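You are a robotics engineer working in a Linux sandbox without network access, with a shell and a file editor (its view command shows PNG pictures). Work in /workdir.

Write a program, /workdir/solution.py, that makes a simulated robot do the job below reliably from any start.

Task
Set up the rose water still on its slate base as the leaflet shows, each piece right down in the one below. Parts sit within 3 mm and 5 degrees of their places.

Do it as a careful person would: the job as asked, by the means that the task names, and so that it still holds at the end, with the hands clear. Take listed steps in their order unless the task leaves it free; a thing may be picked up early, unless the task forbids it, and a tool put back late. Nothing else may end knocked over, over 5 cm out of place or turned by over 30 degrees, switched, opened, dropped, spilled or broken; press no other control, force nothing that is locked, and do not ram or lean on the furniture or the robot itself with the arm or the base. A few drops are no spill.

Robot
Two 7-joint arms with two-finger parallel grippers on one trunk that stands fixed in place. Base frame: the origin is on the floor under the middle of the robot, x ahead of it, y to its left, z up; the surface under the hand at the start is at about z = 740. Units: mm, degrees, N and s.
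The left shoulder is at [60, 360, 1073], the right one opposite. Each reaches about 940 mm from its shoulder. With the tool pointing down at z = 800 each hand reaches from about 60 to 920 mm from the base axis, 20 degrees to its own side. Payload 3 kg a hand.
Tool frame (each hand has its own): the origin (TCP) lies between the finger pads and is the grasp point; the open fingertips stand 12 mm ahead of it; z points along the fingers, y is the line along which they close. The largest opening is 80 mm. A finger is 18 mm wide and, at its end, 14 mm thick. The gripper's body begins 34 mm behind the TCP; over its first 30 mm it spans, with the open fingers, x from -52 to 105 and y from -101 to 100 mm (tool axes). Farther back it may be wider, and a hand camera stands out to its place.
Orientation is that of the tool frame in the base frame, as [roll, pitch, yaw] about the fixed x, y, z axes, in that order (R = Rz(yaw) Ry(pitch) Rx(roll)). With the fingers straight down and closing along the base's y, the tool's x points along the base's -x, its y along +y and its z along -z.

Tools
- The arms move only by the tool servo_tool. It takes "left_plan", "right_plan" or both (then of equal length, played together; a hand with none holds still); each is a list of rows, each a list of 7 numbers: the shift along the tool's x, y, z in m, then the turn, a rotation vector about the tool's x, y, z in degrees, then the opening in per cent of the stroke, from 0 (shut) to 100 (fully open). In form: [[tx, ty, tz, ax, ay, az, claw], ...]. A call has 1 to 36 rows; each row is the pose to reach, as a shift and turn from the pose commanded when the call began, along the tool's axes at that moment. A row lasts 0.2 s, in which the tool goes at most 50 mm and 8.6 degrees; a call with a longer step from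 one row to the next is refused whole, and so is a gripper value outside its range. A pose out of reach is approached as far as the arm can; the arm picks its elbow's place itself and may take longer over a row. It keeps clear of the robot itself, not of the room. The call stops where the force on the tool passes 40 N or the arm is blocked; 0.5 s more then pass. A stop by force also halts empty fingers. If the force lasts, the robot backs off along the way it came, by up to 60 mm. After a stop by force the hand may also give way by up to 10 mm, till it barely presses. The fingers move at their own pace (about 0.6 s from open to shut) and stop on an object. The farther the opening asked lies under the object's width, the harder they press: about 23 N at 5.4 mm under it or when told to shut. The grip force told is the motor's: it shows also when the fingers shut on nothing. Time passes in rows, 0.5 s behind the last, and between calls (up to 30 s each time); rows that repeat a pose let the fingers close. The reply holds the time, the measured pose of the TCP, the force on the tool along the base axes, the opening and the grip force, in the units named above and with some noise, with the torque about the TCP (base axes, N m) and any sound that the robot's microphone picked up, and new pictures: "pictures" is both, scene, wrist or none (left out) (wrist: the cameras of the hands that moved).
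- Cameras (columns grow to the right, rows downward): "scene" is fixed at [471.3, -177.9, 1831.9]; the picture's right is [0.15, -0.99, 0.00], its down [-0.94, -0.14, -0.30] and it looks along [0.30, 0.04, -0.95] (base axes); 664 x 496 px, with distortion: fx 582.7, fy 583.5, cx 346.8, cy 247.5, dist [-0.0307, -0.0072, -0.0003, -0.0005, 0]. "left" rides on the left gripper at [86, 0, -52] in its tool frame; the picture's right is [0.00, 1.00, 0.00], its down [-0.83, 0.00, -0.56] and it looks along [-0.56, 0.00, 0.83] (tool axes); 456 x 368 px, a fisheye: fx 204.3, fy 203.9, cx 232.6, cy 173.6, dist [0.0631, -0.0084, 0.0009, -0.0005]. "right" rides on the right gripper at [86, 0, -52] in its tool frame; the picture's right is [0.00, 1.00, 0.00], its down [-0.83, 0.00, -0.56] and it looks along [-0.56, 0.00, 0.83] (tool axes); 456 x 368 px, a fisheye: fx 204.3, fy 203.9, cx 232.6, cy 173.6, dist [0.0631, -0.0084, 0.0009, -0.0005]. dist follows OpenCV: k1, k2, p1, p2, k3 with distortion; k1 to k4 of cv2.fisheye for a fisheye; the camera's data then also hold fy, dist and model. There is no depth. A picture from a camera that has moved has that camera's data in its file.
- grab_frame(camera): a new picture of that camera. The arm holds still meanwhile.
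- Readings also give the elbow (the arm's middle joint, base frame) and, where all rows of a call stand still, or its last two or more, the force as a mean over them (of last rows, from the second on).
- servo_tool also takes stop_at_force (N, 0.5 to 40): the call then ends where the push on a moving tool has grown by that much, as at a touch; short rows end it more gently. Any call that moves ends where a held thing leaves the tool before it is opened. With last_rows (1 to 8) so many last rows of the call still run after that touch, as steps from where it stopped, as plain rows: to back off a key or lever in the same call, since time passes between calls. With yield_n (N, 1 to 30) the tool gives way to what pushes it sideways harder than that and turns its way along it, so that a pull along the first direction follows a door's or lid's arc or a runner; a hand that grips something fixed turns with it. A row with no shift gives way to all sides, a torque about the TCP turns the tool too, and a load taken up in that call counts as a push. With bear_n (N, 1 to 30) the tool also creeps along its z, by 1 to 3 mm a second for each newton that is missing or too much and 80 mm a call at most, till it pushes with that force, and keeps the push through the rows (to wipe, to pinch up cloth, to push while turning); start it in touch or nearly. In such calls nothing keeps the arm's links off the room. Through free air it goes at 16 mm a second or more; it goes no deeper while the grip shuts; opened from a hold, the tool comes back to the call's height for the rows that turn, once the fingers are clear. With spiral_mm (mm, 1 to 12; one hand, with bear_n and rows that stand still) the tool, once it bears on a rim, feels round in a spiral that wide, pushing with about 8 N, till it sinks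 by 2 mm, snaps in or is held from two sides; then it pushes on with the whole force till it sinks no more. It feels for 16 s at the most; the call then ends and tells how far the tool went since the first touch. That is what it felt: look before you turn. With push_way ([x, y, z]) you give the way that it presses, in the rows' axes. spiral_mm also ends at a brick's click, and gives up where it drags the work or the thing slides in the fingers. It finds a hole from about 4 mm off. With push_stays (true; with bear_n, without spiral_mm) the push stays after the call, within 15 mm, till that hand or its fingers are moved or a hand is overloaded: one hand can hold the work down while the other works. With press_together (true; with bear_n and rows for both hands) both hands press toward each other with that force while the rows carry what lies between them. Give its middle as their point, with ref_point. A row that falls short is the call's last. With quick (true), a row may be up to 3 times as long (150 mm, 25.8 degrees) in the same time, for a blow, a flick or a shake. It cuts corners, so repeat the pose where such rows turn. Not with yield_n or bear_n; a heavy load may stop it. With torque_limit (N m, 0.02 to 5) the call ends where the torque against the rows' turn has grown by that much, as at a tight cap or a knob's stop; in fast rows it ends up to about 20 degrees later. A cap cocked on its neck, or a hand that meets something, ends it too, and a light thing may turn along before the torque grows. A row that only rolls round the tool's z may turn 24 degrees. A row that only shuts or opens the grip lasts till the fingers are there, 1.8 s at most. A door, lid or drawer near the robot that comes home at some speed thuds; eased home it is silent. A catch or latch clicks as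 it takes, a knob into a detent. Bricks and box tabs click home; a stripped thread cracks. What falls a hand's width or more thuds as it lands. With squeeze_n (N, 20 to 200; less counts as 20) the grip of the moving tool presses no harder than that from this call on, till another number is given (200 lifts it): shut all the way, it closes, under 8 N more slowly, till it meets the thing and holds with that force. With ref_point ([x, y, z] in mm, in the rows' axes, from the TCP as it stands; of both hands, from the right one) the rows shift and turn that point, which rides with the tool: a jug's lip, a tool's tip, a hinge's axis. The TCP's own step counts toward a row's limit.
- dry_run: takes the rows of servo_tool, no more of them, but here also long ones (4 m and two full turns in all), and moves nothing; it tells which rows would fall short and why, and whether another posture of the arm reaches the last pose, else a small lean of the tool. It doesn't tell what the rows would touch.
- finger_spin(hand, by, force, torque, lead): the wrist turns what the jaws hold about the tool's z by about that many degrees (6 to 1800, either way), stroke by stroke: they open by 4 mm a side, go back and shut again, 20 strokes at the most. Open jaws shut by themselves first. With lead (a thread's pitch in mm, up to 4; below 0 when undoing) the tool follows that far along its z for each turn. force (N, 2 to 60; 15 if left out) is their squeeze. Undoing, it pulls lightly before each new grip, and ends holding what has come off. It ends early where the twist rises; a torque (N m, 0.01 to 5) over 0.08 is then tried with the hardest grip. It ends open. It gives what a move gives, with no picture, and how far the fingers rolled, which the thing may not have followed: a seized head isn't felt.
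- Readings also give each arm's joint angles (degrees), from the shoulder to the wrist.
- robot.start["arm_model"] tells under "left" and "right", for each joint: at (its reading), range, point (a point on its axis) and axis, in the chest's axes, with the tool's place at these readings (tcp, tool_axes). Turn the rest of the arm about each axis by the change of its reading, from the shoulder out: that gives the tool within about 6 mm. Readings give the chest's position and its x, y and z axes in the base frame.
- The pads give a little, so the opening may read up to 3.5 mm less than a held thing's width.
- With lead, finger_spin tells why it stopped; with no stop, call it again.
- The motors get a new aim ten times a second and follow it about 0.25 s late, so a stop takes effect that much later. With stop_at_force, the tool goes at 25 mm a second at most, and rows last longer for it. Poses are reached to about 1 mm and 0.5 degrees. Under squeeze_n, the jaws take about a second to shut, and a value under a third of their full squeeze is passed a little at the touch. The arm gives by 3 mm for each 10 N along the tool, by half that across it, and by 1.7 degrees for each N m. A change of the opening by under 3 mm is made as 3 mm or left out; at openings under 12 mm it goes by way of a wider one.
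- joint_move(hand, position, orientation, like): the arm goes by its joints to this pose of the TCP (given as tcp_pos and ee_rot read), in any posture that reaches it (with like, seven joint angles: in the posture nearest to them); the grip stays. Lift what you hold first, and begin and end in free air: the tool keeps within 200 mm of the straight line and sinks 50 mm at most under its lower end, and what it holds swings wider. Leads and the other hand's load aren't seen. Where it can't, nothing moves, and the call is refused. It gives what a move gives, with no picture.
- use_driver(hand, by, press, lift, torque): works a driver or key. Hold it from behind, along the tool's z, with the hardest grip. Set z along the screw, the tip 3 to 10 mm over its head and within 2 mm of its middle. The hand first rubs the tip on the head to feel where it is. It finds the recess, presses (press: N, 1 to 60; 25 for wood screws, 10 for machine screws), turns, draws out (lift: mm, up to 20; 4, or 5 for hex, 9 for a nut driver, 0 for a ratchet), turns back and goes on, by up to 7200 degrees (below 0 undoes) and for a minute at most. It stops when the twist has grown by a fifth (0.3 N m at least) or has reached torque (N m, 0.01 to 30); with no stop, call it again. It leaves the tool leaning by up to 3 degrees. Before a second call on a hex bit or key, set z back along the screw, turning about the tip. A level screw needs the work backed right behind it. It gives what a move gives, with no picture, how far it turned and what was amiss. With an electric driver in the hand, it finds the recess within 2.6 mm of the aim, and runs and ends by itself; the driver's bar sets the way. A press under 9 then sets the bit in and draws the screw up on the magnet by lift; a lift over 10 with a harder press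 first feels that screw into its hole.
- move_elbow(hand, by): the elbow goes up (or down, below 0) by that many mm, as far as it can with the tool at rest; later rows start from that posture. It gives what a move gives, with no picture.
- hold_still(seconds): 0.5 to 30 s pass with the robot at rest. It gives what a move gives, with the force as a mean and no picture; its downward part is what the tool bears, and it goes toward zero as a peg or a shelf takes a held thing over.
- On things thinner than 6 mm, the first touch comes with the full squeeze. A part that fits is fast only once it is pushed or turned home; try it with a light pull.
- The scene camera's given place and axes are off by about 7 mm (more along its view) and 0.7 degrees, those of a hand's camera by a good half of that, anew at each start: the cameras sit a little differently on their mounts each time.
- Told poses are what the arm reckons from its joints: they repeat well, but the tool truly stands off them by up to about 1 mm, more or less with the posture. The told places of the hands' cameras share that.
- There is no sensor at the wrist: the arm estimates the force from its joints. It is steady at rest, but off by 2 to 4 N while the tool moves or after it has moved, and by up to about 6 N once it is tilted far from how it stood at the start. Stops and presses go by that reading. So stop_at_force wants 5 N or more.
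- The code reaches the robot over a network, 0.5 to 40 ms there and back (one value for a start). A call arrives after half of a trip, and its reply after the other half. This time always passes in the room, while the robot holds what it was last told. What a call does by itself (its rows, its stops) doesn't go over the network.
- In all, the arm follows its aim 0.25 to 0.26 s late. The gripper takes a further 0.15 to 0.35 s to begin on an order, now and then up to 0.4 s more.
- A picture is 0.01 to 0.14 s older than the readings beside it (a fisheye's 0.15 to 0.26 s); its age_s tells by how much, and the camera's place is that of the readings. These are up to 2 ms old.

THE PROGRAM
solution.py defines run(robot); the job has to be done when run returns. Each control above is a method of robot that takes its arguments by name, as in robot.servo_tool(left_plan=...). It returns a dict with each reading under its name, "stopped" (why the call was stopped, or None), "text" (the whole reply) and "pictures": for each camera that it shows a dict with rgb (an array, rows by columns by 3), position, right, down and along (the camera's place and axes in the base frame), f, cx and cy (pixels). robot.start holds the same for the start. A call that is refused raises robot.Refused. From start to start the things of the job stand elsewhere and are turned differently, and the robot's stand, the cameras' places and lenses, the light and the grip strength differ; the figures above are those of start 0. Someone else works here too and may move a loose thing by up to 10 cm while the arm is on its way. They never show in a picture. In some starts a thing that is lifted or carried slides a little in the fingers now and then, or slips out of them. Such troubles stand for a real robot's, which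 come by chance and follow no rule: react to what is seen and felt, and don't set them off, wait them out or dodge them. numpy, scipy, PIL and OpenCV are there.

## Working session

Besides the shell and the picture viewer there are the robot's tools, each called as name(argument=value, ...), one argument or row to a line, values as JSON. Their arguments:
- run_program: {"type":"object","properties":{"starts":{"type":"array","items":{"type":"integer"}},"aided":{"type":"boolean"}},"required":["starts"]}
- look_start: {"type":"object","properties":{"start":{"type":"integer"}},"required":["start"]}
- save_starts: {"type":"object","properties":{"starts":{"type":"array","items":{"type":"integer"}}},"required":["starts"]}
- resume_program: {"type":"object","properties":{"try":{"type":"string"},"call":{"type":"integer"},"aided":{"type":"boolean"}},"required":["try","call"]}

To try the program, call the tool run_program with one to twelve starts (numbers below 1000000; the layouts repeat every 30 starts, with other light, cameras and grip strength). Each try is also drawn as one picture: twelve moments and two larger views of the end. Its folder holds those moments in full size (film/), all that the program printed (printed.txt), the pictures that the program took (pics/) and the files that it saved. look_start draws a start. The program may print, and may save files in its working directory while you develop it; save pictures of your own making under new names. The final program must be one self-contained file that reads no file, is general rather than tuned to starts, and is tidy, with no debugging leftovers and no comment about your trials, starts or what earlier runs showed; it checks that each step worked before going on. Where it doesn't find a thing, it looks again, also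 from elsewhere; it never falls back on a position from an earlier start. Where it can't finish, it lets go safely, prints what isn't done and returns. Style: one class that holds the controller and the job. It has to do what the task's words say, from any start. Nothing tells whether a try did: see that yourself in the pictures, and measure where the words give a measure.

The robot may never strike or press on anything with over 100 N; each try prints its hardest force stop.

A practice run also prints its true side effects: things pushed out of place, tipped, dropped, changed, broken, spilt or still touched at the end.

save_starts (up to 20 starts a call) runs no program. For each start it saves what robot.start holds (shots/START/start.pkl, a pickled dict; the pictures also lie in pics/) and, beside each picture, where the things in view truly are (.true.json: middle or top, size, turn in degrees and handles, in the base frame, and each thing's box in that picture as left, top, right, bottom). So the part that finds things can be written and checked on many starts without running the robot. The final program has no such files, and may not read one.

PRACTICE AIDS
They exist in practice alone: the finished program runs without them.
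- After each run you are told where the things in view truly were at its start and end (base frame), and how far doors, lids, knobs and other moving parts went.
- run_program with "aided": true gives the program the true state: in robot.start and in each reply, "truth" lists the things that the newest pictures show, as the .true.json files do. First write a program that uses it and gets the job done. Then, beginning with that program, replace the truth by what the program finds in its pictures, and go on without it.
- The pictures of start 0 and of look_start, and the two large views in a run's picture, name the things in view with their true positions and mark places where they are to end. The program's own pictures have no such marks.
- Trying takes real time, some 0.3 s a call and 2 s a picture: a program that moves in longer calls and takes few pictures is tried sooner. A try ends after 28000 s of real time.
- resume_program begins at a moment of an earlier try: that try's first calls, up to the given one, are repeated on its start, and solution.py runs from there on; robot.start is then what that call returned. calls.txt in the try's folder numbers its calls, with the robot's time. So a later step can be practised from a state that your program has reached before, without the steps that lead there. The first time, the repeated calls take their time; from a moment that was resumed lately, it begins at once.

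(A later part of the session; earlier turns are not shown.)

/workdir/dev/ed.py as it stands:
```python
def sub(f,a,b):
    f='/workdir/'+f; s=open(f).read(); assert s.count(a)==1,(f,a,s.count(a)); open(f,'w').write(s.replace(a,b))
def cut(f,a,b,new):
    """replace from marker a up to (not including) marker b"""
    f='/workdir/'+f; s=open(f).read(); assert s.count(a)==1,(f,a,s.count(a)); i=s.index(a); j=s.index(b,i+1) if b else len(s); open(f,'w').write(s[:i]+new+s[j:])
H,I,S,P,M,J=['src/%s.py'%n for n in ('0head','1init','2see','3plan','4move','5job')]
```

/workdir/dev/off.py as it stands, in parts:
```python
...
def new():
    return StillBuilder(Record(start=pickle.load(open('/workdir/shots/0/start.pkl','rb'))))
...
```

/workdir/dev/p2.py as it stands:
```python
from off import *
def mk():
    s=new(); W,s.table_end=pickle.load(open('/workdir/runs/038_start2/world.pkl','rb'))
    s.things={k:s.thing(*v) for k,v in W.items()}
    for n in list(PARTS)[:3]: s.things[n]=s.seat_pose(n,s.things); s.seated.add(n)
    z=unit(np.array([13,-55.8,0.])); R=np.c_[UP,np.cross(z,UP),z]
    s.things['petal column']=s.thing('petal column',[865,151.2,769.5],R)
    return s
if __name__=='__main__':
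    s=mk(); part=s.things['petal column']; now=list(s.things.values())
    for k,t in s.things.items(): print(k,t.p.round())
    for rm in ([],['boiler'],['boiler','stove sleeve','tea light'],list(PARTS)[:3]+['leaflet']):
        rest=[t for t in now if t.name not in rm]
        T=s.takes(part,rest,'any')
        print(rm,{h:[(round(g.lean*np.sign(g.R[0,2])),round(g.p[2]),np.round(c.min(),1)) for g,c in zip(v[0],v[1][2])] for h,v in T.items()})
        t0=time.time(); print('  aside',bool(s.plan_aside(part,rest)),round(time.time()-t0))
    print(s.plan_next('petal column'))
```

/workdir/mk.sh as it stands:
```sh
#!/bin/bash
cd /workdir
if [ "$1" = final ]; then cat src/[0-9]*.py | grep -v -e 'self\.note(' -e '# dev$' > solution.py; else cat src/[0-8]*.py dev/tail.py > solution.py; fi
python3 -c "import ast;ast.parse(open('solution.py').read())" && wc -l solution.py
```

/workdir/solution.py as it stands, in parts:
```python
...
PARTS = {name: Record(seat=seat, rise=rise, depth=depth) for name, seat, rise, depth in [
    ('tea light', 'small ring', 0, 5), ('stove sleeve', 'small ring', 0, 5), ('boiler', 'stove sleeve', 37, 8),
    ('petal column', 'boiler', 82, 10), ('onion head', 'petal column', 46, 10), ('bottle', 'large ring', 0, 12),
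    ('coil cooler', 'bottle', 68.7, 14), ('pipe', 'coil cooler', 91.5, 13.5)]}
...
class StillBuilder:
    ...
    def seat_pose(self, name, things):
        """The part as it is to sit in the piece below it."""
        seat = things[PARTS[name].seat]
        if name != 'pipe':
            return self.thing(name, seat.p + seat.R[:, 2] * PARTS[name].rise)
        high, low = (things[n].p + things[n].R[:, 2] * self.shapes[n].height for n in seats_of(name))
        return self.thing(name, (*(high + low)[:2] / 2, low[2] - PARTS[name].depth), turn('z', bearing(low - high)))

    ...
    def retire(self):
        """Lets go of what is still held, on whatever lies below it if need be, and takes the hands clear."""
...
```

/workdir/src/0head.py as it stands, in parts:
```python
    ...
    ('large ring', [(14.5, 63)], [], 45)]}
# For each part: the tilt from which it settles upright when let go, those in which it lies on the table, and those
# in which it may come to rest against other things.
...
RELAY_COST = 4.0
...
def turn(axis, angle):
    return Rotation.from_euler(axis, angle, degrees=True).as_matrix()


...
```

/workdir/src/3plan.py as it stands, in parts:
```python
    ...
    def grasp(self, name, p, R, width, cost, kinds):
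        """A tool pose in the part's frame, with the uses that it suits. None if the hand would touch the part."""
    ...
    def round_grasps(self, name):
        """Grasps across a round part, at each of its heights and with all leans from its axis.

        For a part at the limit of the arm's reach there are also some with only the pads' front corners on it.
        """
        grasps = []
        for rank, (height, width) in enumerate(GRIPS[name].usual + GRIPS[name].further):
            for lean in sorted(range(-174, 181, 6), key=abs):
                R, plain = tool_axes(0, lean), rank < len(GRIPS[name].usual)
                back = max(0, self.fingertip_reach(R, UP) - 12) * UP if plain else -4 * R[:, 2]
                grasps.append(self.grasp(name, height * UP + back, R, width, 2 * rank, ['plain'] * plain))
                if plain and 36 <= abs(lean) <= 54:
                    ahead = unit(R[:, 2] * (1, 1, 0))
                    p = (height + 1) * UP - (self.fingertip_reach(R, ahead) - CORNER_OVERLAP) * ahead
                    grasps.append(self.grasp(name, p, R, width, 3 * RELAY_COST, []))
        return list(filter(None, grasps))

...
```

```bash
cd /workdir && cat > dev/e42.py <<'E'
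from ed import *
sub(H,"# For each part: the tilt from which","DRUMS = ('stove sleeve', 'petal column')\n# For each part: the tilt from which")
sub(P,'''        For a part at the limit of the arm's reach there are also some with only the pads' front corners on it.
        """
        grasps = []
''','''        For a part at the limit of the arm's reach there are also some with only the pads' front corners on it,
        and for a drum that lies there some by its two ends.
        """
        shape, grasps = self.shapes[name], []
        for side in (-90, 90) if name in DRUMS else ():
            p, R = np.array([7 - shape.radius, 0, shape.height / 2]), turn('yz', (90, 0)) @ turn('z', side)
            grasps.append(self.grasp(name, p, R, shape.height, 2 * RELAY_COST, []))
''')
sub(P,"turn('yz', (90, 0)) @ turn('z', side)","turn('y', 90) @ turn('z', side)")
E
cd dev && python3 e42.py && python3 - <<'E'
from off import *
s=new()
for n in DRUMS:
    for g in s.part_grasps[n][:2]: print(n,g.p,g.R.round(2).tolist(),g.width,g.lean,g.kinds)
E
python3 p2.py | tail -n +18 | cut -c1-600
```

```text
stove sleeve [-22.    0.   22.5] [[0.0, 0.0, 1.0], [-1.0, 0.0, 0.0], [-0.0, -1.0, 0.0]] 45.0 90.00000000000001 {'any'}
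stove sleeve [-22.    0.   22.5] [[0.0, -0.0, 1.0], [1.0, 0.0, 0.0], [-0.0, 1.0, 0.0]] 45.0 90.00000000000001 {'any'}
petal column [-22.5   0.   28. ] [[0.0, 0.0, 1.0], [-1.0, 0.0, 0.0], [-0.0, -1.0, 0.0]] 56.0 90.00000000000001 {'any'}
petal column [-22.5   0.   28. ] [[0.0, -0.0, 1.0], [1.0, 0.0, 0.0], [-0.0, 1.0, 0.0]] 56.0 90.00000000000001 {'any'}
[] {}
  aside False 0
['boiler'] {}
  aside False 0
['boiler', 'stove sleeve', 'tea light'] {'left': [(90, 28, np.float64(2.3)), (90, 28, np.float64(2.5))]}
  aside True 7
['tea light', 'stove sleeve', 'boiler', 'leaflet'] {'left': [(90, 28, np.float64(2.3)), (90, 28, np.float64(2.5))]}
  aside True 7
namespace(hand='left', cost=np.float64(5.063717345142868), part=namespace(name='boiler', shape=namespace(creases=array([[ 24.6 ,   0.  ,   0.  ],
       [ 24.47,   2.53,   0.  ],
       [ 24.08,   5.03,   0.  ],
       [ 23.43,   7.48,   0.  ],
       [ 22.54,   9.85,   0.  ],
       [ 21.41,  12.12,   0.  ],
       [ 20.05,  14.25,   0.  ],
       [ 18.48,  16.24,   0.  ],
       [ 16.71,  18.05,   0.  ],
       [ 14.77,  19.68,   0.  ],
       [ 12.66,  21.09,   0.  ],
       [ 10.43,  22.28,   0.  ],
       [  8.08,  23.23,   0.  ],
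       [  5.65,  23.94,   0.  ],
       [  3.16,  24.4 ,   0.  ],
       [  0.63,  24.59,   0.  ],
       [ -1.9 ,  24.53,   0.  ],
       [ -4.41,  24.2 ,   0.  ],
       [ -6.88,  23.62,   0.  ],
       [ -9.27,  22.79,   0.  ],
       [-11.56,  21.71,   0.  ],
       [-13.73,  20.41,   0.  ],
       [-15.76,  18.89,   0.  ],
       [-17.62,  17.17,   0.  ],
       [-19.29,  15.27,   0.  ],
       [-20.76,  13.2 ,   0.  ],
       [-22.  ,  11.  ,   0.  ],
       [-23.02,   8.68,   0.  ],
       [-23.79,   6.26,   0.  ],
       [-24.31,   3.79,   0.  ],
       [-24.57,   1.27,   0.  ],
       [-24.57,  -1.27,   0.  ],
       [-24.31,  -3.79,   0.  ],
       [-23.79,  -6.26,   0.  ],
       [-23.02,  -8.68,   0.  ],
       [-22.  , -11.  ,   0.  ],
       [-20.76, -13.2 ,   0.  ],
       [-19.29, -15.27,   0.  ],
       [-17.62, -17.17,   0.  ],
       [-15.76, -18.89,   0.  ],
       [-13.73, -20.41,   0.  ],
       [-11.56, -21.71,   0.  ],
       [ -9.27, -22.79,   0.  ],
       [ -6.88, -23.62,   0.  ],
       [ -4.41, -24.2 ,   0.  ],
       [ -1.9 , -24.53,   0.  ],
       [  0.63, -24.59,   0.  ],
       [  3.16, -24.4 ,   0.  ],
       [  5.65, -23.94,   0.  ],
       [  8.08, -23.23,   0.  ],
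       [ 10.43, -22.28,   0.  ],
       [ 12.66, -21.09,   0.  ],
       [ 14.77, -19.68,   0.  ],
       [ 16.71, -18.05,   0.  ],
       [ 18.48, -16.24,   0.  ],
       [ 20.05, -14.25,   0.  ],
       [ 21.41, -12.12,   0.  ],
       [ 22.54,  -9.85,   0.  ],
       [ 23.43,  -7.48,   0.  ],
       [ 24.08,  -5.03,   0.  ],
       [ 24.47,  -2.53,   0.  ],
       [ 29.5 ,   0.  ,  92.  ],
       [ 29.39,   2.54,  92.  ],
       [ 29.06,   5.05,  92.  ],
       [ 28.52,   7.53,  92.  ],
       [ 27.77,   9.96,  92.  ],
       [ 26.81,  12.31,  92.  ],
       [ 25.65,  14.57,  92.  ],
       [ 24.31,  16.72,  92.  ],
       [ 22.78,  18.75,  92.  ],
       [ 21.08,  20.63,  92.  ],
       [ 19.23,  22.37,  92.  ],
       [ 17.24,  23.94,  92.  ],
       [ 15.11,  25.33,  92.  ],
       [ 12.88,  26.54,  92.  ],
       [ 10.55,  27.55,  92.  ],
       [  8.14,  28.35,  92.  ],
       [  5.68,  28.95,  92.  ],
       [  3.17,  29.33,  92.  ],
       [  0.63,  29.49,  92.  ],
       [ -1.9 ,  29.44,  92.  ],
       [ -4.43,  29.17,  92.  ],
       [ -6.92,  28.68,  92.  ],
       [ -9.36,  27.98,  92.  ],
       [-11.73,  27.07,  92.  ],
       [-14.01,  25.96,  92.  ],
       [-16.19,  24.66,  92.  ],
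       [-18.25,  23.18,  92.  ],
       [-20.18,  21.52,  92.  ],
       [-21.95,  19.71,  92.  ],
       [-23.56,  17.75,  92.  ],
       [-25.  ,  15.66,  92.  ],
       [-26.26,  13.45,  92.  ],
       [-27.31,  11.14,  92.  ],
       [-28.17,   8.75,  92.  ],
       [-28.82,   6.3 ,  92.  ],
       [-29.25,   3.8 ,  92.  ],
       [-29.47,   1.27,  92.  ],
       [-29.47,  -1.27,  92.  ],
       [-29.25,  -3.8 ,  92.  ],
       [-28.82,  -6.3 ,  92.  ],
       [-28.17,  -8.75,  92.  ],
       [-27.31, -11.14,  92.  ],
       [-26.26, -13.45,  92.  ],
       [-25.  , -15.66,  92.  ],
       [-23.56, -17.75,  92.  ],
       [-21.95, -19.71,  92.  ],
       [-20.18, -21.52,  92.  ],
       [-18.25, -23.18,  92.  ],
       [-16.19, -24.66,  92.  ],
       [-14.01, -25.96,  92.  ],
       [-11.73, -27.07,  92.  ],
       [ -9.36, -27.98,  92.  ],
       [ -6.92, -28.68,  92.  ],
       [ -4.43, -29.17,  92.  ],
       [ -1.9 , -29.44,  92.  ],
       [  0.63, -29.49,  92.  ],
       [  3.17, -29.33,  92.  ],
       [  5.68, -28.95,  92.  ],
       [  8.14, -28.35,  92.  ],
       [ 10.55, -27.55,  92.  ],
       [ 12.88, -26.54,  92.  ],
       [ 15.11, -25.33,  92.  ],
       [ 17.24, -23.94,  92.  ],
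       [ 19.23, -22.37,  92.  ],
       [ 21.08, -20.63,  92.  ],
       [ 22.78, -18.75,  92.  ],
       [ 24.31, -16.72,  92.  ],
       [ 25.65, -14.57,  92.  ],
       [ 26.81, -12.31,  92.  ],
       [ 27.77,  -9.96,  92.  ],
       [ 28.52,  -7.53,  92.  ],
       [ 29.06,  -5.05,  92.  ],
       [ 29.39,  -2.54,  92.  ],
       [ 26.3 ,   0.  ,  92.  ],
       [ 26.18,   2.54,  92.  ],
       [ 25.81,   5.05,  92.  ],
       [ 25.2 ,   7.52,  92.  ],
       [ 24.36,   9.92,  92.  ],
       [ 23.29,  12.22,  92.  ],
       [ 22.  ,  14.41,  92.  ],
       [ 20.51,  16.47,  92.  ],
       [ 18.82,  18.37,  92.  ],
       [ 16.96,  20.1 ,  92.  ],
       [ 14.94,  21.64,  92.  ],
       [ 12.78,  22.99,  92.  ],
       [ 10.5 ,  24.11,  92.  ],
       [  8.13,  25.01,  92.  ],
       [  5.68,  25.68,  92.  ],
       [  3.17,  26.11,  92.  ],
       [  0.64,  26.29,  92.  ],
       [ -1.91,  26.23,  92.  ],
       [ -4.43,  25.92,  92.  ],
       [ -6.91,  25.38,  92.  ],
       [ -9.33,  24.59,  92.  ],
       [-11.66,  23.58,  92.  ],
       [-13.88,  22.34,  92.  ],
       [-15.97,  20.9 ,  92.  ],
       [-17.91,  19.26,  92.  ],
       [-19.69,  17.44,  92.  ],
       [-21.28,  15.46,  92.  ],
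       [-22.67,  13.33,  92.  ],
       [-23.85,  11.08,  92.  ],
       [-24.81,   8.73,  92.  ],
       [-25.54,   6.29,  92.  ],
       [-26.02,   3.8 ,  92.  ],
       [-26.27,   1.27,  92.  ],
       [-26.27,  -1.27,  92.  ],
       [-26.02,  -3.8 ,  92.  ],
       [-25.54,  -6.29,  92.  ],
       [-24.81,  -8.73,  92.  ],
       [-23.85, -11.08,  92.  ],
       [-22.67, -13.33,  92.  ],
       [-21.28, -15.46,  92.  ],
       [-19.69, -17.44,  92.  ],
       [-17.91, -19.26,  92.  ],
       [-15.97, -20.9 ,  92.  ],
       [-13.88, -22.34,  92.  ],
       [-11.66, -23.58,  92.  ],
       [ -9.33, -24.59,  92.  ],
       [ -6.91, -25.38,  92.  ],
       [ -4.43, -25.92,  92.  ],
       [ -1.91, -26.23,  92.  ],
       [  0.64, -26.29,  92.  ],
       [  3.17, -26.11,  92.  ],
       [  5.68, -25.68,  92.  ],
       [  8.13, -25.01,  92.  ],
       [ 10.5 , -24.11,  92.  ],
       [ 12.78, -22.99,  92.  ],
       [ 14.94, -21.64,  92.  ],
       [ 16.96, -20.1 ,  92.  ],
       [ 18.82, -18.37,  92.  ],
       [ 20.51, -16.47,  92.  ],
       [ 22.  , -14.41,  92.  ],
       [ 23.29, -12.22,  92.  ],
       [ 24.36,  -9.92,  92.  ],
       [ 25.2 ,  -7.52,  92.  ],
       [ 25.81,  -5.05,  92.  ],
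       [ 26.18,  -2.54,  92.  ],
       [ 29.5 ,   0.  ,  72.  ],
       [ 29.39,   2.54,  72.  ],
       [ 29.06,   5.05,  72.  ],
       [ 28.52,   7.53,  72.  ],
       [ 27.77,   9.96,  72.  ],
       [ 26.81,  12.31,  72.  ],
       [ 25.65,  14.57,  72.  ],
       [ 24.31,  16.72,  72.  ],
       [ 22.78,  18.75,  72.  ],
       [ 21.08,  20.63,  72.  ],
       [ 19.23,  22.37,  72.  ],
       [ 17.24,  23.94,  72.  ],
       [ 15.11,  25.33,  72.  ],
       [ 12.88,  26.54,  72.  ],
       [ 10.55,  27.55,  72.  ],
       [  8.14,  28.35,  72.  ],
       [  5.68,  28.95,  72.  ],
       [  3.17,  29.33,  72.  ],
       [  0.63,  29.49,  72.  ],
       [ -1.9 ,  29.44,  72.  ],
       [ -4.43,  29.17,  72.  ],
       [ -6.92,  28.68,  72.  ],
       [ -9.36,  27.98,  72.  ],
       [-11.73,  27.07,  72.  ],
       [-14.01,  25.96,  72.  ],
       [-16.19,  24.66,  72.  ],
       [-18.25,  23.18,  72.  ],
       [-20.18,  21.52,  72.  ],
       [-21.95,  19.71,  72.  ],
       [-23.56,  17.75,  72.  ],
       [-25.  ,  15.66,  72.  ],
       [-26.26,  13.45,  72.  ],
       [-27.31,  11.14,  72.  ],
       [-28.17,   8.75,  72.  ],
       [-28.82,   6.3 ,  72.  ],
       [-29.25,   3.8 ,  72.  ],
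       [-29.47,   1.27,  72.  ],
       [-29.47,  -1.27,  72.  ],
       [-29.25,  -3.8 ,  72.  ],
       [-28.82,  -6.3 ,  72.  ],
       [-28.17,  -8.75,  72.  ],
       [-27.31, -11.14,  72.  ],
       [-26.26, -13.45,  72.  ],
       [-25.  , -15.66,  72.  ],
       [-23.56, -17.75,  72.  ],
       [-21.95, -19.71,  72.  ],
       [-20.18, -21.52,  72.  ],
       [-18.25, -23.18,  72.  ],
       [-16.19, -24.66,  72.  ],
       [-14.01, -25.96,  72.  ],
       [-11.73, -27.07,  72.  ],
       [ -9.36, -27.98,  72.  ],
       [ -6.92, -28.68,  72.  ],
       [ -4.43, -29.17,  72.  ],
       [ -1.9 , -29.44,  72.  ],
       [  0.63, -29.49,  72.  ],
       [  3.17, -29.33,  72.  ],
       [  5.68, -28.95,  72.  ],
       [  8.14, -28.35,  72.  ],
       [ 10.55, -27.55,  72.  ],
       [ 12.88, -26.54,  72.  ],
       [ 15.11, -25.33,  72.  ],
       [ 17.24, -23.94,  72.  ],
       [ 19.23, -22.37,  72.  ],
       [ 21.08, -20.63,  72.  ],
       [ 22.78, -18.75,  72.  ],
       [ 24.31, -16.72,  72.  ],
       [ 25.65, -14.57,  72.  ],
       [ 26.81, -12.31,  72.  ],
       [ 27.77,  -9.96,  72.  ],
       [ 28.52,  -7.53,  72.  ],
       [ 29.06,  -5.05,  72.  ],
       [ 29.39,  -2.54,  72.  ]]), ways=array([[ 0.  ,  1.  ,  0.  ],
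       [-0.1 ,  0.99,  0.  ],
       [-0.2 ,  0.98,  0.  ],
       [-0.3 ,  0.95,  0.  ],
       [-0.4 ,  0.92,  0.  ],
       [-0.49,  0.87,  0.  ],
       [-0.58,  0.82,  0.  ],
       [-0.66,  0.75,  0.  ],
       [-0.73,  0.68,  0.  ],
       [-0.8 ,  0.6 ,  0.  ],
       [-0.86,  0.51,  0.  ],
       [-0.91,  0.42,  0.  ],
       [-0.94,  0.33,  0.  ],
       [-0.97,  0.23,  0.  ],
       [-0.99,  0.13,  0.  ],
       [-1.  ,  0.03,  0.  ],
       [-1.  , -0.08,  0.  ],
       [-0.98, -0.18,  0.  ],
       [-0.96, -0.28,  0.  ],
       [-0.93, -0.38,  0.  ],
       [-0.88, -0.47,  0.  ],
       [-0.83, -0.56,  0.  ],
       [-0.77, -0.64,  0.  ],
       [-0.7 , -0.72,  0.  ],
       [-0.62, -0.78,  0.  ],
       [-0.54, -0.84,  0.  ],
       [-0.45, -0.89,  0.  ],
       [-0.35, -0.94,  0.  ],
       [-0.25, -0.97,  0.  ],
       [-0.15, -0.99,  0.  ],
       [-0.05, -1.  ,  0.  ],
       [ 0.05, -1.  ,  0.  ],
       [ 0.15, -0.99,  0.  ],
       [ 0.25, -0.97,  0.  ],
       [ 0.35, -0.94,  0.  ],
       [ 0.45, -0.89,  0.  ],
       [ 0.54, -0.84,  0.  ],
       [ 0.62, -0.78,  0.  ],
       [ 0.7 , -0.72,  0.  ],
       [ 0.77, -0.64,  0.  ],
       [ 0.83, -0.56,  0.  ],
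       [ 0.88, -0.47,  0.  ],
       [ 0.93, -0.38,  0.  ],
       [ 0.96, -0.28,  0.  ],
       [ 0.98, -0.18,  0.  ],
       [ 1.  , -0.08,  0.  ],
       [ 1.  ,  0.03, -0.  ],
       [ 0.99,  0.13, -0.  ],
       [ 0.97,  0.23, -0.  ],
       [ 0.94,  0.33, -0.  ],
       [ 0.91,  0.42, -0.  ],
       [ 0.86,  0.51, -0.  ],
       [ 0.8 ,  0.6 , -0.  ],
       [ 0.73,  0.68, -0.  ],
       [ 0.66,  0.75, -0.  ],
       [ 0.58,  0.82, -0.  ],
       [ 0.49,  0.87, -0.  ],
       [ 0.4 ,  0.92, -0.  ],
       [ 0.3 ,  0.95, -0.  ],
       [ 0.2 ,  0.98, -0.  ],
       [ 0.1 ,  0.99, -0.  ],
       [ 0.  ,  1.  ,  0.  ],
       [-0.09,  1.  ,  0.  ],
       [-0.17,  0.99,  0.  ],
       [-0.26,  0.97,  0.  ],
       [-0.34,  0.94,  0.  ],
       [-0.42,  0.91,  0.  ],
       [-0.49,  0.87,  0.  ],
       [-0.57,  0.82,  0.  ],
       [-0.64,  0.77,  0.  ],
       [-0.7 ,  0.71,  0.  ],
       [-0.76,  0.65,  0.  ],
       [-0.81,  0.58,  0.  ],
       [-0.86,  0.51,  0.  ],
       [-0.9 ,  0.44,  0.  ],
       [-0.93,  0.36,  0.  ],
       [-0.96,  0.28,  0.  ],
       [-0.98,  0.19,  0.  ],
       [-0.99,  0.11,  0.  ],
       [-1.  ,  0.02,  0.  ],
       [-1.  , -0.06,  0.  ],
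       [-0.99, -0.15,  0.  ],
       [-0.97, -0.23,  0.  ],
       [-0.95, -0.32,  0.  ],
       [-0.92, -0.4 ,  0.  ],
       [-0.88, -0.47,  0.  ],
       [-0.84, -0.55,  0.  ],
       [-0.79, -0.62,  0.  ],
       [-0.73, -0.68,  0.  ],
       [-0.67, -0.74,  0.  ],
       [-0.6 , -0.8 ,  0.  ],
       [-0.53, -0.85,  0.  ],
       [-0.46, -0.89,  0.  ],
       [-0.38, -0.93,  0.  ],
       [-0.3 , -0.95,  0.  ],
       [-0.21, -0.98,  0.  ],
       [-0.13, -0.99,  0.  ],
       [-0.04, -1.  ,  0.  ],
       [ 0.04, -1.  ,  0.  ],
       [ 0.13, -0.99,  0.  ],
       [ 0.21, -0.98,  0.  ],
       [ 0.3 , -0.95,  0.  ],
       [ 0.38, -0.93,  0.  ],
       [ 0.46, -0.89,  0.  ],
       [ 0.53, -0.85,  0.  ],
       [ 0.6 , -0.8 ,  0.  ],
       [ 0.67, -0.74,  0.  ],
       [ 0.73, -0.68,  0.  ],
       [ 0.79, -0.62,  0.  ],
       [ 0.84, -0.55,  0.  ],
       [ 0.88, -0.47,  0.  ],
       [ 0.92, -0.4 ,  0.  ],
       [ 0.95, -0.32,  0.  ],
       [ 0.97, -0.23,  0.  ],
       [ 0.99, -0.15,  0.  ],
       [ 1.  , -0.06,  0.  ],
       [ 1.  ,  0.02, -0.  ],
       [ 0.99,  0.11, -0.  ],
       [ 0.98,  0.19, -0.  ],
       [ 0.96,  0.28, -0.  ],
       [ 0.93,  0.36, -0.  ],
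       [ 0.9 ,  0.44, -0.  ],
       [ 0.86,  0.51, -0.  ],
       [ 0.81,  0.58, -0.  ],
       [ 0.76,  0.65, -0.  ],
       [ 0.7 ,  0.71, -0.  ],
       [ 0.64,  0.77, -0.  ],
       [ 0.57,  0.82, -0.  ],
       [ 0.49,  0.87, -0.  ],
       [ 0.42,  0.91, -0.  ],
       [ 0.34,  0.94, -0.  ],
       [ 0.26,  0.97, -0.  ],
       [ 0.17,  0.99, -0.  ],
       [ 0.09,  1.  , -0.  ],
       [ 0.  ,  1.  ,  0.  ],
       [-0.1 ,  1.  ,  0.  ],
       [-0.19,  0.98,  0.  ],
       [-0.29,  0.96,  0.  ],
       [-0.38,  0.93,  0.  ],
       [-0.46,  0.89,  0.  ],
       [-0.55,  0.84,  0.  ],
       [-0.63,  0.78,  0.  ],
       [-0.7 ,  0.72,  0.  ],
       [-0.76,  0.64,  0.  ],
       [-0.82,  0.57,  0.  ],
       [-0.87,  0.49,  0.  ],
       [-0.92,  0.4 ,  0.  ],
       [-0.95,  0.31,  0.  ],
       [-0.98,  0.22,  0.  ],
       [-0.99,  0.12,  0.  ],
       [-1.  ,  0.02,  0.  ],
       [-1.  , -0.07,  0.  ],
       [-0.99, -0.17,  0.  ],
       [-0.96, -0.26,  0.  ],
       [-0.94, -0.35,  0.  ],
       [-0.9 , -0.44,  0.  ],
       [-0.85, -0.53,  0.  ],
       [-0.79, -0.61,  0.  ],
       [-0.73, -0.68,  0.  ],
       [-0.66, -0.75,  0.  ],
       [-0.59, -0.81,  0.  ],
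       [-0.51, -0.86,  0.  ],
       [-0.42, -0.91,  0.  ],
       [-0.33, -0.94,  0.  ],
       [-0.24, -0.97,  0.  ],
       [-0.14, -0.99,  0.  ],
       [-0.05, -1.  ,  0.  ],
       [ 0.05, -1.  ,  0.  ],
       [ 0.14, -0.99,  0.  ],
       [ 0.24, -0.97,  0.  ],
       [ 0.33, -0.94,  0.  ],
< truncated lines 455-796 >
... -6.29,  92.  ],
       [-24.81,  -8.73,  92.  ],
       [-23.85, -11.08,  92.  ],
       [-22.67, -13.33,  92.  ],
       [-21.28, -15.46,  92.  ],
       [-19.69, -17.44,  92.  ],
       [-17.91, -19.26,  92.  ],
       [-15.97, -20.9 ,  92.  ],
       [-13.88, -22.34,  92.  ],
       [-11.66, -23.58,  92.  ],
       [ -9.33, -24.59,  92.  ],
       [ -6.91, -25.38,  92.  ],
       [ -4.43, -25.92,  92.  ],
       [ -1.91, -26.23,  92.  ],
       [  0.64, -26.29,  92.  ],
       [  3.17, -26.11,  92.  ],
       [  5.68, -25.68,  92.  ],
       [  8.13, -25.01,  92.  ],
       [ 10.5 , -24.11,  92.  ],
       [ 12.78, -22.99,  92.  ],
       [ 14.94, -21.64,  92.  ],
       [ 16.96, -20.1 ,  92.  ],
       [ 18.82, -18.37,  92.  ],
       [ 20.51, -16.47,  92.  ],
       [ 22.  , -14.41,  92.  ],
       [ 23.29, -12.22,  92.  ],
       [ 24.36,  -9.92,  92.  ],
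       [ 25.2 ,  -7.52,  92.  ],
       [ 25.81,  -5.05,  92.  ],
       [ 26.18,  -2.54,  92.  ],
       [ 29.5 ,   0.  ,  72.  ],
       [ 29.39,   2.54,  72.  ],
       [ 29.06,   5.05,  72.  ],
       [ 28.52,   7.53,  72.  ],
       [ 27.77,   9.96,  72.  ],
       [ 26.81,  12.31,  72.  ],
       [ 25.65,  14.57,  72.  ],
       [ 24.31,  16.72,  72.  ],
       [ 22.78,  18.75,  72.  ],
       [ 21.08,  20.63,  72.  ],
       [ 19.23,  22.37,  72.  ],
       [ 17.24,  23.94,  72.  ],
       [ 15.11,  25.33,  72.  ],
       [ 12.88,  26.54,  72.  ],
       [ 10.55,  27.55,  72.  ],
       [  8.14,  28.35,  72.  ],
       [  5.68,  28.95,  72.  ],
       [  3.17,  29.33,  72.  ],
       [  0.63,  29.49,  72.  ],
       [ -1.9 ,  29.44,  72.  ],
       [ -4.43,  29.17,  72.  ],
       [ -6.92,  28.68,  72.  ],
       [ -9.36,  27.98,  72.  ],
       [-11.73,  27.07,  72.  ],
       [-14.01,  25.96,  72.  ],
       [-16.19,  24.66,  72.  ],
       [-18.25,  23.18,  72.  ],
       [-20.18,  21.52,  72.  ],
       [-21.95,  19.71,  72.  ],
       [-23.56,  17.75,  72.  ],
       [-25.  ,  15.66,  72.  ],
       [-26.26,  13.45,  72.  ],
       [-27.31,  11.14,  72.  ],
       [-28.17,   8.75,  72.  ],
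       [-28.82,   6.3 ,  72.  ],
       [-29.25,   3.8 ,  72.  ],
       [-29.47,   1.27,  72.  ],
       [-29.47,  -1.27,  72.  ],
       [-29.25,  -3.8 ,  72.  ],
       [-28.82,  -6.3 ,  72.  ],
       [-28.17,  -8.75,  72.  ],
       [-27.31, -11.14,  72.  ],
       [-26.26, -13.45,  72.  ],
       [-25.  , -15.66,  72.  ],
       [-23.56, -17.75,  72.  ],
       [-21.95, -19.71,  72.  ],
       [-20.18, -21.52,  72.  ],
       [-18.25, -23.18,  72.  ],
       [-16.19, -24.66,  72.  ],
       [-14.01, -25.96,  72.  ],
       [-11.73, -27.07,  72.  ],
       [ -9.36, -27.98,  72.  ],
       [ -6.92, -28.68,  72.  ],
       [ -4.43, -29.17,  72.  ],
       [ -1.9 , -29.44,  72.  ],
       [  0.63, -29.49,  72.  ],
       [  3.17, -29.33,  72.  ],
       [  5.68, -28.95,  72.  ],
       [  8.14, -28.35,  72.  ],
       [ 10.55, -27.55,  72.  ],
       [ 12.88, -26.54,  72.  ],
       [ 15.11, -25.33,  72.  ],
       [ 17.24, -23.94,  72.  ],
       [ 19.23, -22.37,  72.  ],
       [ 21.08, -20.63,  72.  ],
       [ 22.78, -18.75,  72.  ],
       [ 24.31, -16.72,  72.  ],
       [ 25.65, -14.57,  72.  ],
       [ 26.81, -12.31,  72.  ],
       [ 27.77,  -9.96,  72.  ],
       [ 28.52,  -7.53,  72.  ],
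       [ 29.06,  -5.05,  72.  ],
       [ 29.39,  -2.54,  72.  ]]), ways=array([[ 0.  ,  1.  ,  0.  ],
       [-0.1 ,  0.99,  0.  ],
       [-0.2 ,  0.98,  0.  ],
       [-0.3 ,  0.95,  0.  ],
       [-0.4 ,  0.92,  0.  ],
       [-0.49,  0.87,  0.  ],
       [-0.58,  0.82,  0.  ],
       [-0.66,  0.75,  0.  ],
       [-0.73,  0.68,  0.  ],
       [-0.8 ,  0.6 ,  0.  ],
       [-0.86,  0.51,  0.  ],
       [-0.91,  0.42,  0.  ],
       [-0.94,  0.33,  0.  ],
       [-0.97,  0.23,  0.  ],
       [-0.99,  0.13,  0.  ],
       [-1.  ,  0.03,  0.  ],
       [-1.  , -0.08,  0.  ],
       [-0.98, -0.18,  0.  ],
       [-0.96, -0.28,  0.  ],
       [-0.93, -0.38,  0.  ],
       [-0.88, -0.47,  0.  ],
       [-0.83, -0.56,  0.  ],
       [-0.77, -0.64,  0.  ],
       [-0.7 , -0.72,  0.  ],
       [-0.62, -0.78,  0.  ],
       [-0.54, -0.84,  0.  ],
       [-0.45, -0.89,  0.  ],
       [-0.35, -0.94,  0.  ],
       [-0.25, -0.97,  0.  ],
       [-0.15, -0.99,  0.  ],
       [-0.05, -1.  ,  0.  ],
       [ 0.05, -1.  ,  0.  ],
       [ 0.15, -0.99,  0.  ],
       [ 0.25, -0.97,  0.  ],
       [ 0.35, -0.94,  0.  ],
       [ 0.45, -0.89,  0.  ],
       [ 0.54, -0.84,  0.  ],
       [ 0.62, -0.78,  0.  ],
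       [ 0.7 , -0.72,  0.  ],
       [ 0.77, -0.64,  0.  ],
       [ 0.83, -0.56,  0.  ],
       [ 0.88, -0.47,  0.  ],
       [ 0.93, -0.38,  0.  ],
       [ 0.96, -0.28,  0.  ],
       [ 0.98, -0.18,  0.  ],
       [ 1.  , -0.08,  0.  ],
       [ 1.  ,  0.03, -0.  ],
       [ 0.99,  0.13, -0.  ],
       [ 0.97,  0.23, -0.  ],
       [ 0.94,  0.33, -0.  ],
       [ 0.91,  0.42, -0.  ],
       [ 0.86,  0.51, -0.  ],
       [ 0.8 ,  0.6 , -0.  ],
       [ 0.73,  0.68, -0.  ],
       [ 0.66,  0.75, -0.  ],
       [ 0.58,  0.82, -0.  ],
       [ 0.49,  0.87, -0.  ],
       [ 0.4 ,  0.92, -0.  ],
       [ 0.3 ,  0.95, -0.  ],
       [ 0.2 ,  0.98, -0.  ],
       [ 0.1 ,  0.99, -0.  ],
       [ 0.  ,  1.  ,  0.  ],
       [-0.09,  1.  ,  0.  ],
       [-0.17,  0.99,  0.  ],
       [-0.26,  0.97,  0.  ],
       [-0.34,  0.94,  0.  ],
       [-0.42,  0.91,  0.  ],
       [-0.49,  0.87,  0.  ],
       [-0.57,  0.82,  0.  ],
       [-0.64,  0.77,  0.  ],
       [-0.7 ,  0.71,  0.  ],
       [-0.76,  0.65,  0.  ],
       [-0.81,  0.58,  0.  ],
       [-0.86,  0.51,  0.  ],
       [-0.9 ,  0.44,  0.  ],
       [-0.93,  0.36,  0.  ],
       [-0.96,  0.28,  0.  ],
       [-0.98,  0.19,  0.  ],
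       [-0.99,  0.11,  0.  ],
       [-1.  ,  0.02,  0.  ],
       [-1.  , -0.06,  0.  ],
       [-0.99, -0.15,  0.  ],
       [-0.97, -0.23,  0.  ],
       [-0.95, -0.32,  0.  ],
       [-0.92, -0.4 ,  0.  ],
       [-0.88, -0.47,  0.  ],
       [-0.84, -0.55,  0.  ],
       [-0.79, -0.62,  0.  ],
       [-0.73, -0.68,  0.  ],
       [-0.67, -0.74,  0.  ],
       [-0.6 , -0.8 ,  0.  ],
       [-0.53, -0.85,  0.  ],
       [-0.46, -0.89,  0.  ],
       [-0.38, -0.93,  0.  ],
       [-0.3 , -0.95,  0.  ],
       [-0.21, -0.98,  0.  ],
       [-0.13, -0.99,  0.  ],
       [-0.04, -1.  ,  0.  ],
       [ 0.04, -1.  ,  0.  ],
       [ 0.13, -0.99,  0.  ],
       [ 0.21, -0.98,  0.  ],
       [ 0.3 , -0.95,  0.  ],
       [ 0.38, -0.93,  0.  ],
       [ 0.46, -0.89,  0.  ],
       [ 0.53, -0.85,  0.  ],
       [ 0.6 , -0.8 ,  0.  ],
       [ 0.67, -0.74,  0.  ],
       [ 0.73, -0.68,  0.  ],
       [ 0.79, -0.62,  0.  ],
       [ 0.84, -0.55,  0.  ],
       [ 0.88, -0.47,  0.  ],
       [ 0.92, -0.4 ,  0.  ],
       [ 0.95, -0.32,  0.  ],
       [ 0.97, -0.23,  0.  ],
       [ 0.99, -0.15,  0.  ],
       [ 1.  , -0.06,  0.  ],
       [ 1.  ,  0.02, -0.  ],
       [ 0.99,  0.11, -0.  ],
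       [ 0.98,  0.19, -0.  ],
       [ 0.96,  0.28, -0.  ],
       [ 0.93,  0.36, -0.  ],
       [ 0.9 ,  0.44, -0.  ],
       [ 0.86,  0.51, -0.  ],
       [ 0.81,  0.58, -0.  ],
       [ 0.76,  0.65, -0.  ],
       [ 0.7 ,  0.71, -0.  ],
       [ 0.64,  0.77, -0.  ],
       [ 0.57,  0.82, -0.  ],
       [ 0.49,  0.87, -0.  ],
       [ 0.42,  0.91, -0.  ],
       [ 0.34,  0.94, -0.  ],
       [ 0.26,  0.97, -0.  ],
       [ 0.17,  0.99, -0.  ],
       [ 0.09,  1.  , -0.  ],
       [ 0.  ,  1.  ,  0.  ],
       [-0.1 ,  1.  ,  0.  ],
       [-0.19,  0.98,  0.  ],
       [-0.29,  0.96,  0.  ],
       [-0.38,  0.93,  0.  ],
       [-0.46,  0.89,  0.  ],
       [-0.55,  0.84,  0.  ],
       [-0.63,  0.78,  0.  ],
       [-0.7 ,  0.72,  0.  ],
       [-0.76,  0.64,  0.  ],
       [-0.82,  0.57,  0.  ],
       [-0.87,  0.49,  0.  ],
       [-0.92,  0.4 ,  0.  ],
       [-0.95,  0.31,  0.  ],
       [-0.98,  0.22,  0.  ],
       [-0.99,  0.12,  0.  ],
       [-1.  ,  0.02,  0.  ],
       [-1.  , -0.07,  0.  ],
       [-0.99, -0.17,  0.  ],
       [-0.96, -0.26,  0.  ],
       [-0.94, -0.35,  0.  ],
       [-0.9 , -0.44,  0.  ],
       [-0.85, -0.53,  0.  ],
       [-0.79, -0.61,  0.  ],
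       [-0.73, -0.68,  0.  ],
       [-0.66, -0.75,  0.  ],
       [-0.59, -0.81,  0.  ],
       [-0.51, -0.86,  0.  ],
       [-0.42, -0.91,  0.  ],
       [-0.33, -0.94,  0.  ],
       [-0.24, -0.97,  0.  ],
       [-0.14, -0.99,  0.  ],
       [-0.05, -1.  ,  0.  ],
       [ 0.05, -1.  ,  0.  ],
       [ 0.14, -0.99,  0.  ],
       [ 0.24, -0.97,  0.  ],
       [ 0.33, -0.94,  0.  ],
       [ 0.42, -0.91,  0.  ],
       [ 0.51, -0.86,  0.  ],
       [ 0.59, -0.81,  0.  ],
       [ 0.66, -0.75,  0.  ],
       [ 0.73, -0.68,  0.  ],
       [ 0.79, -0.61,  0.  ],
       [ 0.85, -0.53,  0.  ],
       [ 0.9 , -0.44,  0.  ],
       [ 0.94, -0.35,  0.  ],
       [ 0.96, -0.26,  0.  ],
       [ 0.99, -0.17,  0.  ],
       [ 1.  , -0.07,  0.  ],
       [ 1.  ,  0.02, -0.  ],
       [ 0.99,  0.12, -0.  ],
       [ 0.98,  0.22, -0.  ],
       [ 0.95,  0.31, -0.  ],
       [ 0.92,  0.4 , -0.  ],
       [ 0.87,  0.49, -0.  ],
       [ 0.82,  0.57, -0.  ],
       [ 0.76,  0.64, -0.  ],
       [ 0.7 ,  0.72, -0.  ],
       [ 0.63,  0.78, -0.  ],
       [ 0.55,  0.84, -0.  ],
       [ 0.46,  0.89, -0.  ],
       [ 0.38,  0.93, -0.  ],
       [ 0.29,  0.96, -0.  ],
       [ 0.19,  0.98, -0.  ],
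       [ 0.1 ,  1.  , -0.  ],
       [ 0.  ,  1.  ,  0.  ],
       [-0.09,  1.  ,  0.  ],
       [-0.17,  0.99,  0.  ],
       [-0.26,  0.97,  0.  ],
       [-0.34,  0.94,  0.  ],
       [-0.42,  0.91,  0.  ],
       [-0.49,  0.87,  0.  ],
       [-0.57,  0.82,  0.  ],
       [-0.64,  0.77,  0.  ],
       [-0.7 ,  0.71,  0.  ],
       [-0.76,  0.65,  0.  ],
       [-0.81,  0.58,  0.  ],
       [-0.86,  0.51,  0.  ],
       [-0.9 ,  0.44,  0.  ],
       [-0.93,  0.36,  0.  ],
       [-0.96,  0.28,  0.  ],
       [-0.98,  0.19,  0.  ],
       [-0.99,  0.11,  0.  ],
       [-1.  ,  0.02,  0.  ],
       [-1.  , -0.06,  0.  ],
       [-0.99, -0.15,  0.  ],
       [-0.97, -0.23,  0.  ],
       [-0.95, -0.32,  0.  ],
       [-0.92, -0.4 ,  0.  ],
       [-0.88, -0.47,  0.  ],
       [-0.84, -0.55,  0.  ],
       [-0.79, -0.62,  0.  ],
       [-0.73, -0.68,  0.  ],
       [-0.67, -0.74,  0.  ],
       [-0.6 , -0.8 ,  0.  ],
       [-0.53, -0.85,  0.  ],
       [-0.46, -0.89,  0.  ],
       [-0.38, -0.93,  0.  ],
       [-0.3 , -0.95,  0.  ],
       [-0.21, -0.98,  0.  ],
       [-0.13, -0.99,  0.  ],
       [-0.04, -1.  ,  0.  ],
       [ 0.04, -1.  ,  0.  ],
       [ 0.13, -0.99,  0.  ],
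       [ 0.21, -0.98,  0.  ],
       [ 0.3 , -0.95,  0.  ],
       [ 0.38, -0.93,  0.  ],
       [ 0.46, -0.89,  0.  ],
       [ 0.53, -0.85,  0.  ],
       [ 0.6 , -0.8 ,  0.  ],
       [ 0.67, -0.74,  0.  ],
       [ 0.73, -0.68,  0.  ],
       [ 0.79, -0.62,  0.  ],
       [ 0.84, -0.55,  0.  ],
       [ 0.88, -0.47,  0.  ],
       [ 0.92, -0.4 ,  0.  ],
       [ 0.95, -0.32,  0.  ],
       [ 0.97, -0.23,  0.  ],
       [ 0.99, -0.15,  0.  ],
       [ 1.  , -0.06,  0.  ],
       [ 1.  ,  0.02, -0.  ],
       [ 0.99,  0.11, -0.  ],
       [ 0.98,  0.19, -0.  ],
       [ 0.96,  0.28, -0.  ],
       [ 0.93,  0.36, -0.  ],
       [ 0.9 ,  0.44, -0.  ],
       [ 0.86,  0.51, -0.  ],
       [ 0.81,  0.58, -0.  ],
       [ 0.76,  0.65, -0.  ],
       [ 0.7 ,  0.71, -0.  ],
       [ 0.64,  0.77, -0.  ],
       [ 0.57,  0.82, -0.  ],
       [ 0.49,  0.87, -0.  ],
       [ 0.42,  0.91, -0.  ],
       [ 0.34,  0.94, -0.  ],
       [ 0.26,  0.97, -0.  ],
       [ 0.17,  0.99, -0.  ],
       [ 0.09,  1.  , -0.  ]]), flanks=array([[29.5 , 73.25,  1.  , -0.  ],
       [29.5 , 75.75,  1.  , -0.  ],
       [29.5 , 78.25,  1.  , -0.  ],
       [29.5 , 80.75,  1.  , -0.  ],
       [29.5 , 83.25,  1.  , -0.  ],
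       [29.5 , 85.75,  1.  , -0.  ],
       [29.5 , 88.25,  1.  , -0.  ],
       [29.5 , 90.75,  1.  , -0.  ],
       [24.6 ,  1.5 ,  1.  , -0.  ],
       [24.6 ,  4.5 ,  1.  , -0.  ],
       [33.7 ,  8.9 ,  0.79, -0.61],
       [35.1 , 10.7 ,  0.79, -0.61],
       [36.5 , 12.5 ,  0.79, -0.61],
       [37.9 , 14.3 ,  0.79, -0.61],
       [39.3 , 16.1 ,  0.79, -0.61],
       [40.43, 18.1 ,  0.93, -0.36],
       [41.29, 20.3 ,  0.93, -0.36],
       [42.15, 22.5 ,  0.93, -0.36],
       [43.01, 24.7 ,  0.93, -0.36],
       [43.87, 26.9 ,  0.93, -0.36],
       [44.44, 29.38,  1.  , -0.1 ],
       [44.71, 32.12,  1.  , -0.1 ],
       [44.99, 34.88,  1.  , -0.1 ],
       [45.26, 37.62,  1.  , -0.1 ],
       [45.23, 40.38,  0.99,  0.13],
       [44.88, 43.12,  0.99,  0.13],
       [44.52, 45.88,  0.99,  0.13],
       [44.17, 48.62,  0.99,  0.13],
       [43.54, 51.1 ,  0.92,  0.39],
       [42.62, 53.3 ,  0.92,  0.39],
       [41.7 , 55.5 ,  0.92,  0.39],
       [40.78, 57.7 ,  0.92,  0.39],
       [39.86, 59.9 ,  0.92,  0.39],
       [38.56, 62.  ,  0.77,  0.64],
       [36.88, 64.  ,  0.77,  0.64],
       [35.2 , 66.  ,  0.77,  0.64],
       [33.52, 68.  ,  0.77,  0.64],
       [31.84, 70.  ,  0.77,  0.64]]), tube=None, section=array([[False, False, False, ..., False, False, False],
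       [False, False, False, ..., False, False, False],
       [ True,  True,  True, ..., False, False, False],
       ...,
       [False, False, False, ..., False, False, False],
       [False, False, False, ..., False, False, False],
       [False, False, False, ..., False, False, False]], shape=(520, 240)), boxes=array([], dtype=float64), probes=[('copper', 0.6, array([[ 39.  ,   0.  ,  40.  ],
       [ 27.58,  27.58,  40.  ],
       [  0.  ,  39.  ,  40.  ],
       [-27.58,  27.58,  40.  ],
       [-39.  ,   0.  ,  40.  ],
       [-27.58, -27.58,  40.  ],
       [ -0.  , -39.  ,  40.  ],
       [ 27.58, -27.58,  40.  ]])), ('copper', 0.4, array([[ 25.  ,   0.  ,  88.  ],
       [ 17.68,  17.68,  88.  ],
       [  0.  ,  25.  ,  88.  ],
       [-17.68,  17.68,  88.  ],
       [-25.  ,   0.  ,  88.  ],
       [-17.68, -17.68,  88.  ],
       [ -0.  , -25.  ,  88.  ],
       [ 17.68, -17.68,  88.  ]])), ('copper', -1, array([[ 62.  ,   0.  ,  40.  ],
       [ 43.84,  43.84,  40.  ],
       [  0.  ,  62.  ,  40.  ],
       [-43.84,  43.84,  40.  ],
       [-62.  ,   0.  ,  40.  ],
       [-43.84, -43.84,  40.  ],
       [ -0.  , -62.  ,  40.  ],
       [ 43.84, -43.84,  40.  ]]))], skin=array([[24.6 ,  0.  ,  0.  ],
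       [24.41,  3.08,  0.  ],
       [23.83,  6.12,  0.  ],
       ...,
       [30.47, -9.24, 70.  ],
       [31.23, -6.21, 70.  ],
       [31.69, -3.12, 70.  ]], shape=(4022, 3)), middle=array([ 0.01,  0.  , 46.  ]), size=np.float64(54.65387268484711), radius=np.float64(45.2625), height=np.float64(92.0), round=True), p=array([580., 180., 740.]), R=array([[1., 0., 0.],
       [0., 1., 0.],
       [0., 0., 1.]]), match=0.0, seen=0), onward=None, width=59, take=(array([771.69, 104.48, 878.5 ]), array([[-0.5 ,  0.87,  0.  ],
       [ 0.87,  0.5 ,  0.  ],
       [ 0.  ,  0.  , -1.  ]])), put=(array([580. , 180. , 825.5]), array([[-0.5 ,  0.87,  0.  ],
       [ 0.87,  0.5 ,  0.  ],
       [ 0.  ,  0.  , -1.  ]])))
```

```bash
cd /workdir && cat > dev/known.py <<'E'
class _End(Exception): pass
class _Known(_Dbg):
    """resumes with the first parts seated, and ends when the next one is"""
    def find_fixtures(s,views):
        views=super().find_fixtures(views)
        for n in list(PARTS)[:_K]: s.things[n]=s.seat_pose(n,s.things); s.seated.add(n)
        s.last_places[list(PARTS)[_K]]=np.array(_AT,float)
        return views
    def transfer(s,plan):
        super().transfer(plan)
        if all(n in s.seated for n in list(PARTS)[:_K+1]): raise _End()
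    def run(s):
        try: super().run()
        except _End: s.retire(); print('ok')
_Dbg=_Known
E
./mk.sh && echo "_K=3;_AT=[810,145,916]" >> solution.py && cat dev/known.py >> solution.py; sed -n 479,484p runs/038_start2/calls.txt | cut -c1-60
```

```text
2055 solution.py
479 782.3 s servo_tool
480 786.5 s servo_tool
481 787.2 s joint_move
482 788.0 s joint_move
483 790.3 s servo_tool
484 790.3 s grab_frame
```

resume_program(
  try="038_start2",
  call=483,
  aided=true,
)

```text
start 2: the program ran to its end; ended at 1287 s after 247 calls; force stops 0; side effects: none; picture: runs/040_start2/film.png
truly, at the start (base frame, mm): slate base middle [780.0, 50.0, 754.0], turned -80.0 degrees; tea light middle [611.0, 99.0, 748.0], turned 102.0 degrees; stove sleeve middle [632.0, 180.0, 762.0], turned 136.0 degrees; copper boiler middle [661.0, 370.0, 786.0], turned 132.0 degrees; petal column middle [802.0, 274.0, 768.0], turned 165.0 degrees; onion head middle [907.0, 307.0, 770.0], turned 162.0 degrees; rose water bottle middle [640.0, 15.0, 782.0], turned -112.0 degrees; coil cooler middle [653.0, -163.0, 802.0], turned -129.0 degrees; swan neck pipe middle [768.0, -192.0, 802.0], turned -96.0 degrees; cooler block middle [653.0, -163.0, 753.0], turned -129.0 degrees; pipe rest middle [768.0, -192.0, 777.0], turned -96.0 degrees; name plate middle [660.0, 550.0, 765.0], turned -90.0 degrees; plate block middle [660.0, 550.0, 750.0], turned -90.0 degrees; glass dome middle [800.0, 605.0, 822.0], turned -90.0 degrees; rose head middle [651.0, 656.0, 788.0], turned -50.0 degrees
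truly, at the end (base frame, mm): slate base middle [780.0, 50.0, 754.0], turned -80.0 degrees; stove sleeve middle [770.0, 105.0, 778.0], turned 135.0 degrees; copper boiler middle [771.0, 104.0, 839.0], turned 133.0 degrees; petal column middle [770.0, 104.0, 903.0], turned -105.0 degrees; onion head middle [907.0, 307.0, 770.0], turned 162.0 degrees; rose water bottle middle [640.0, 15.0, 782.0], turned -112.0 degrees; coil cooler middle [653.0, -163.0, 802.0], turned -129.0 degrees; swan neck pipe middle [768.0, -192.0, 802.0], turned -96.0 degrees; name plate middle [660.0, 550.0, 765.0], turned -90.0 degrees; plate block middle [660.0, 550.0, 750.0], turned -90.0 degrees; rose block middle [650.0, 655.0, 755.0], turned -90.0 degrees; cooler block middle [653.0, -163.0, 753.0], turned -129.0 degrees
Setback: not found: petal column.
Setback: the petal column is not where it was.
ok
```

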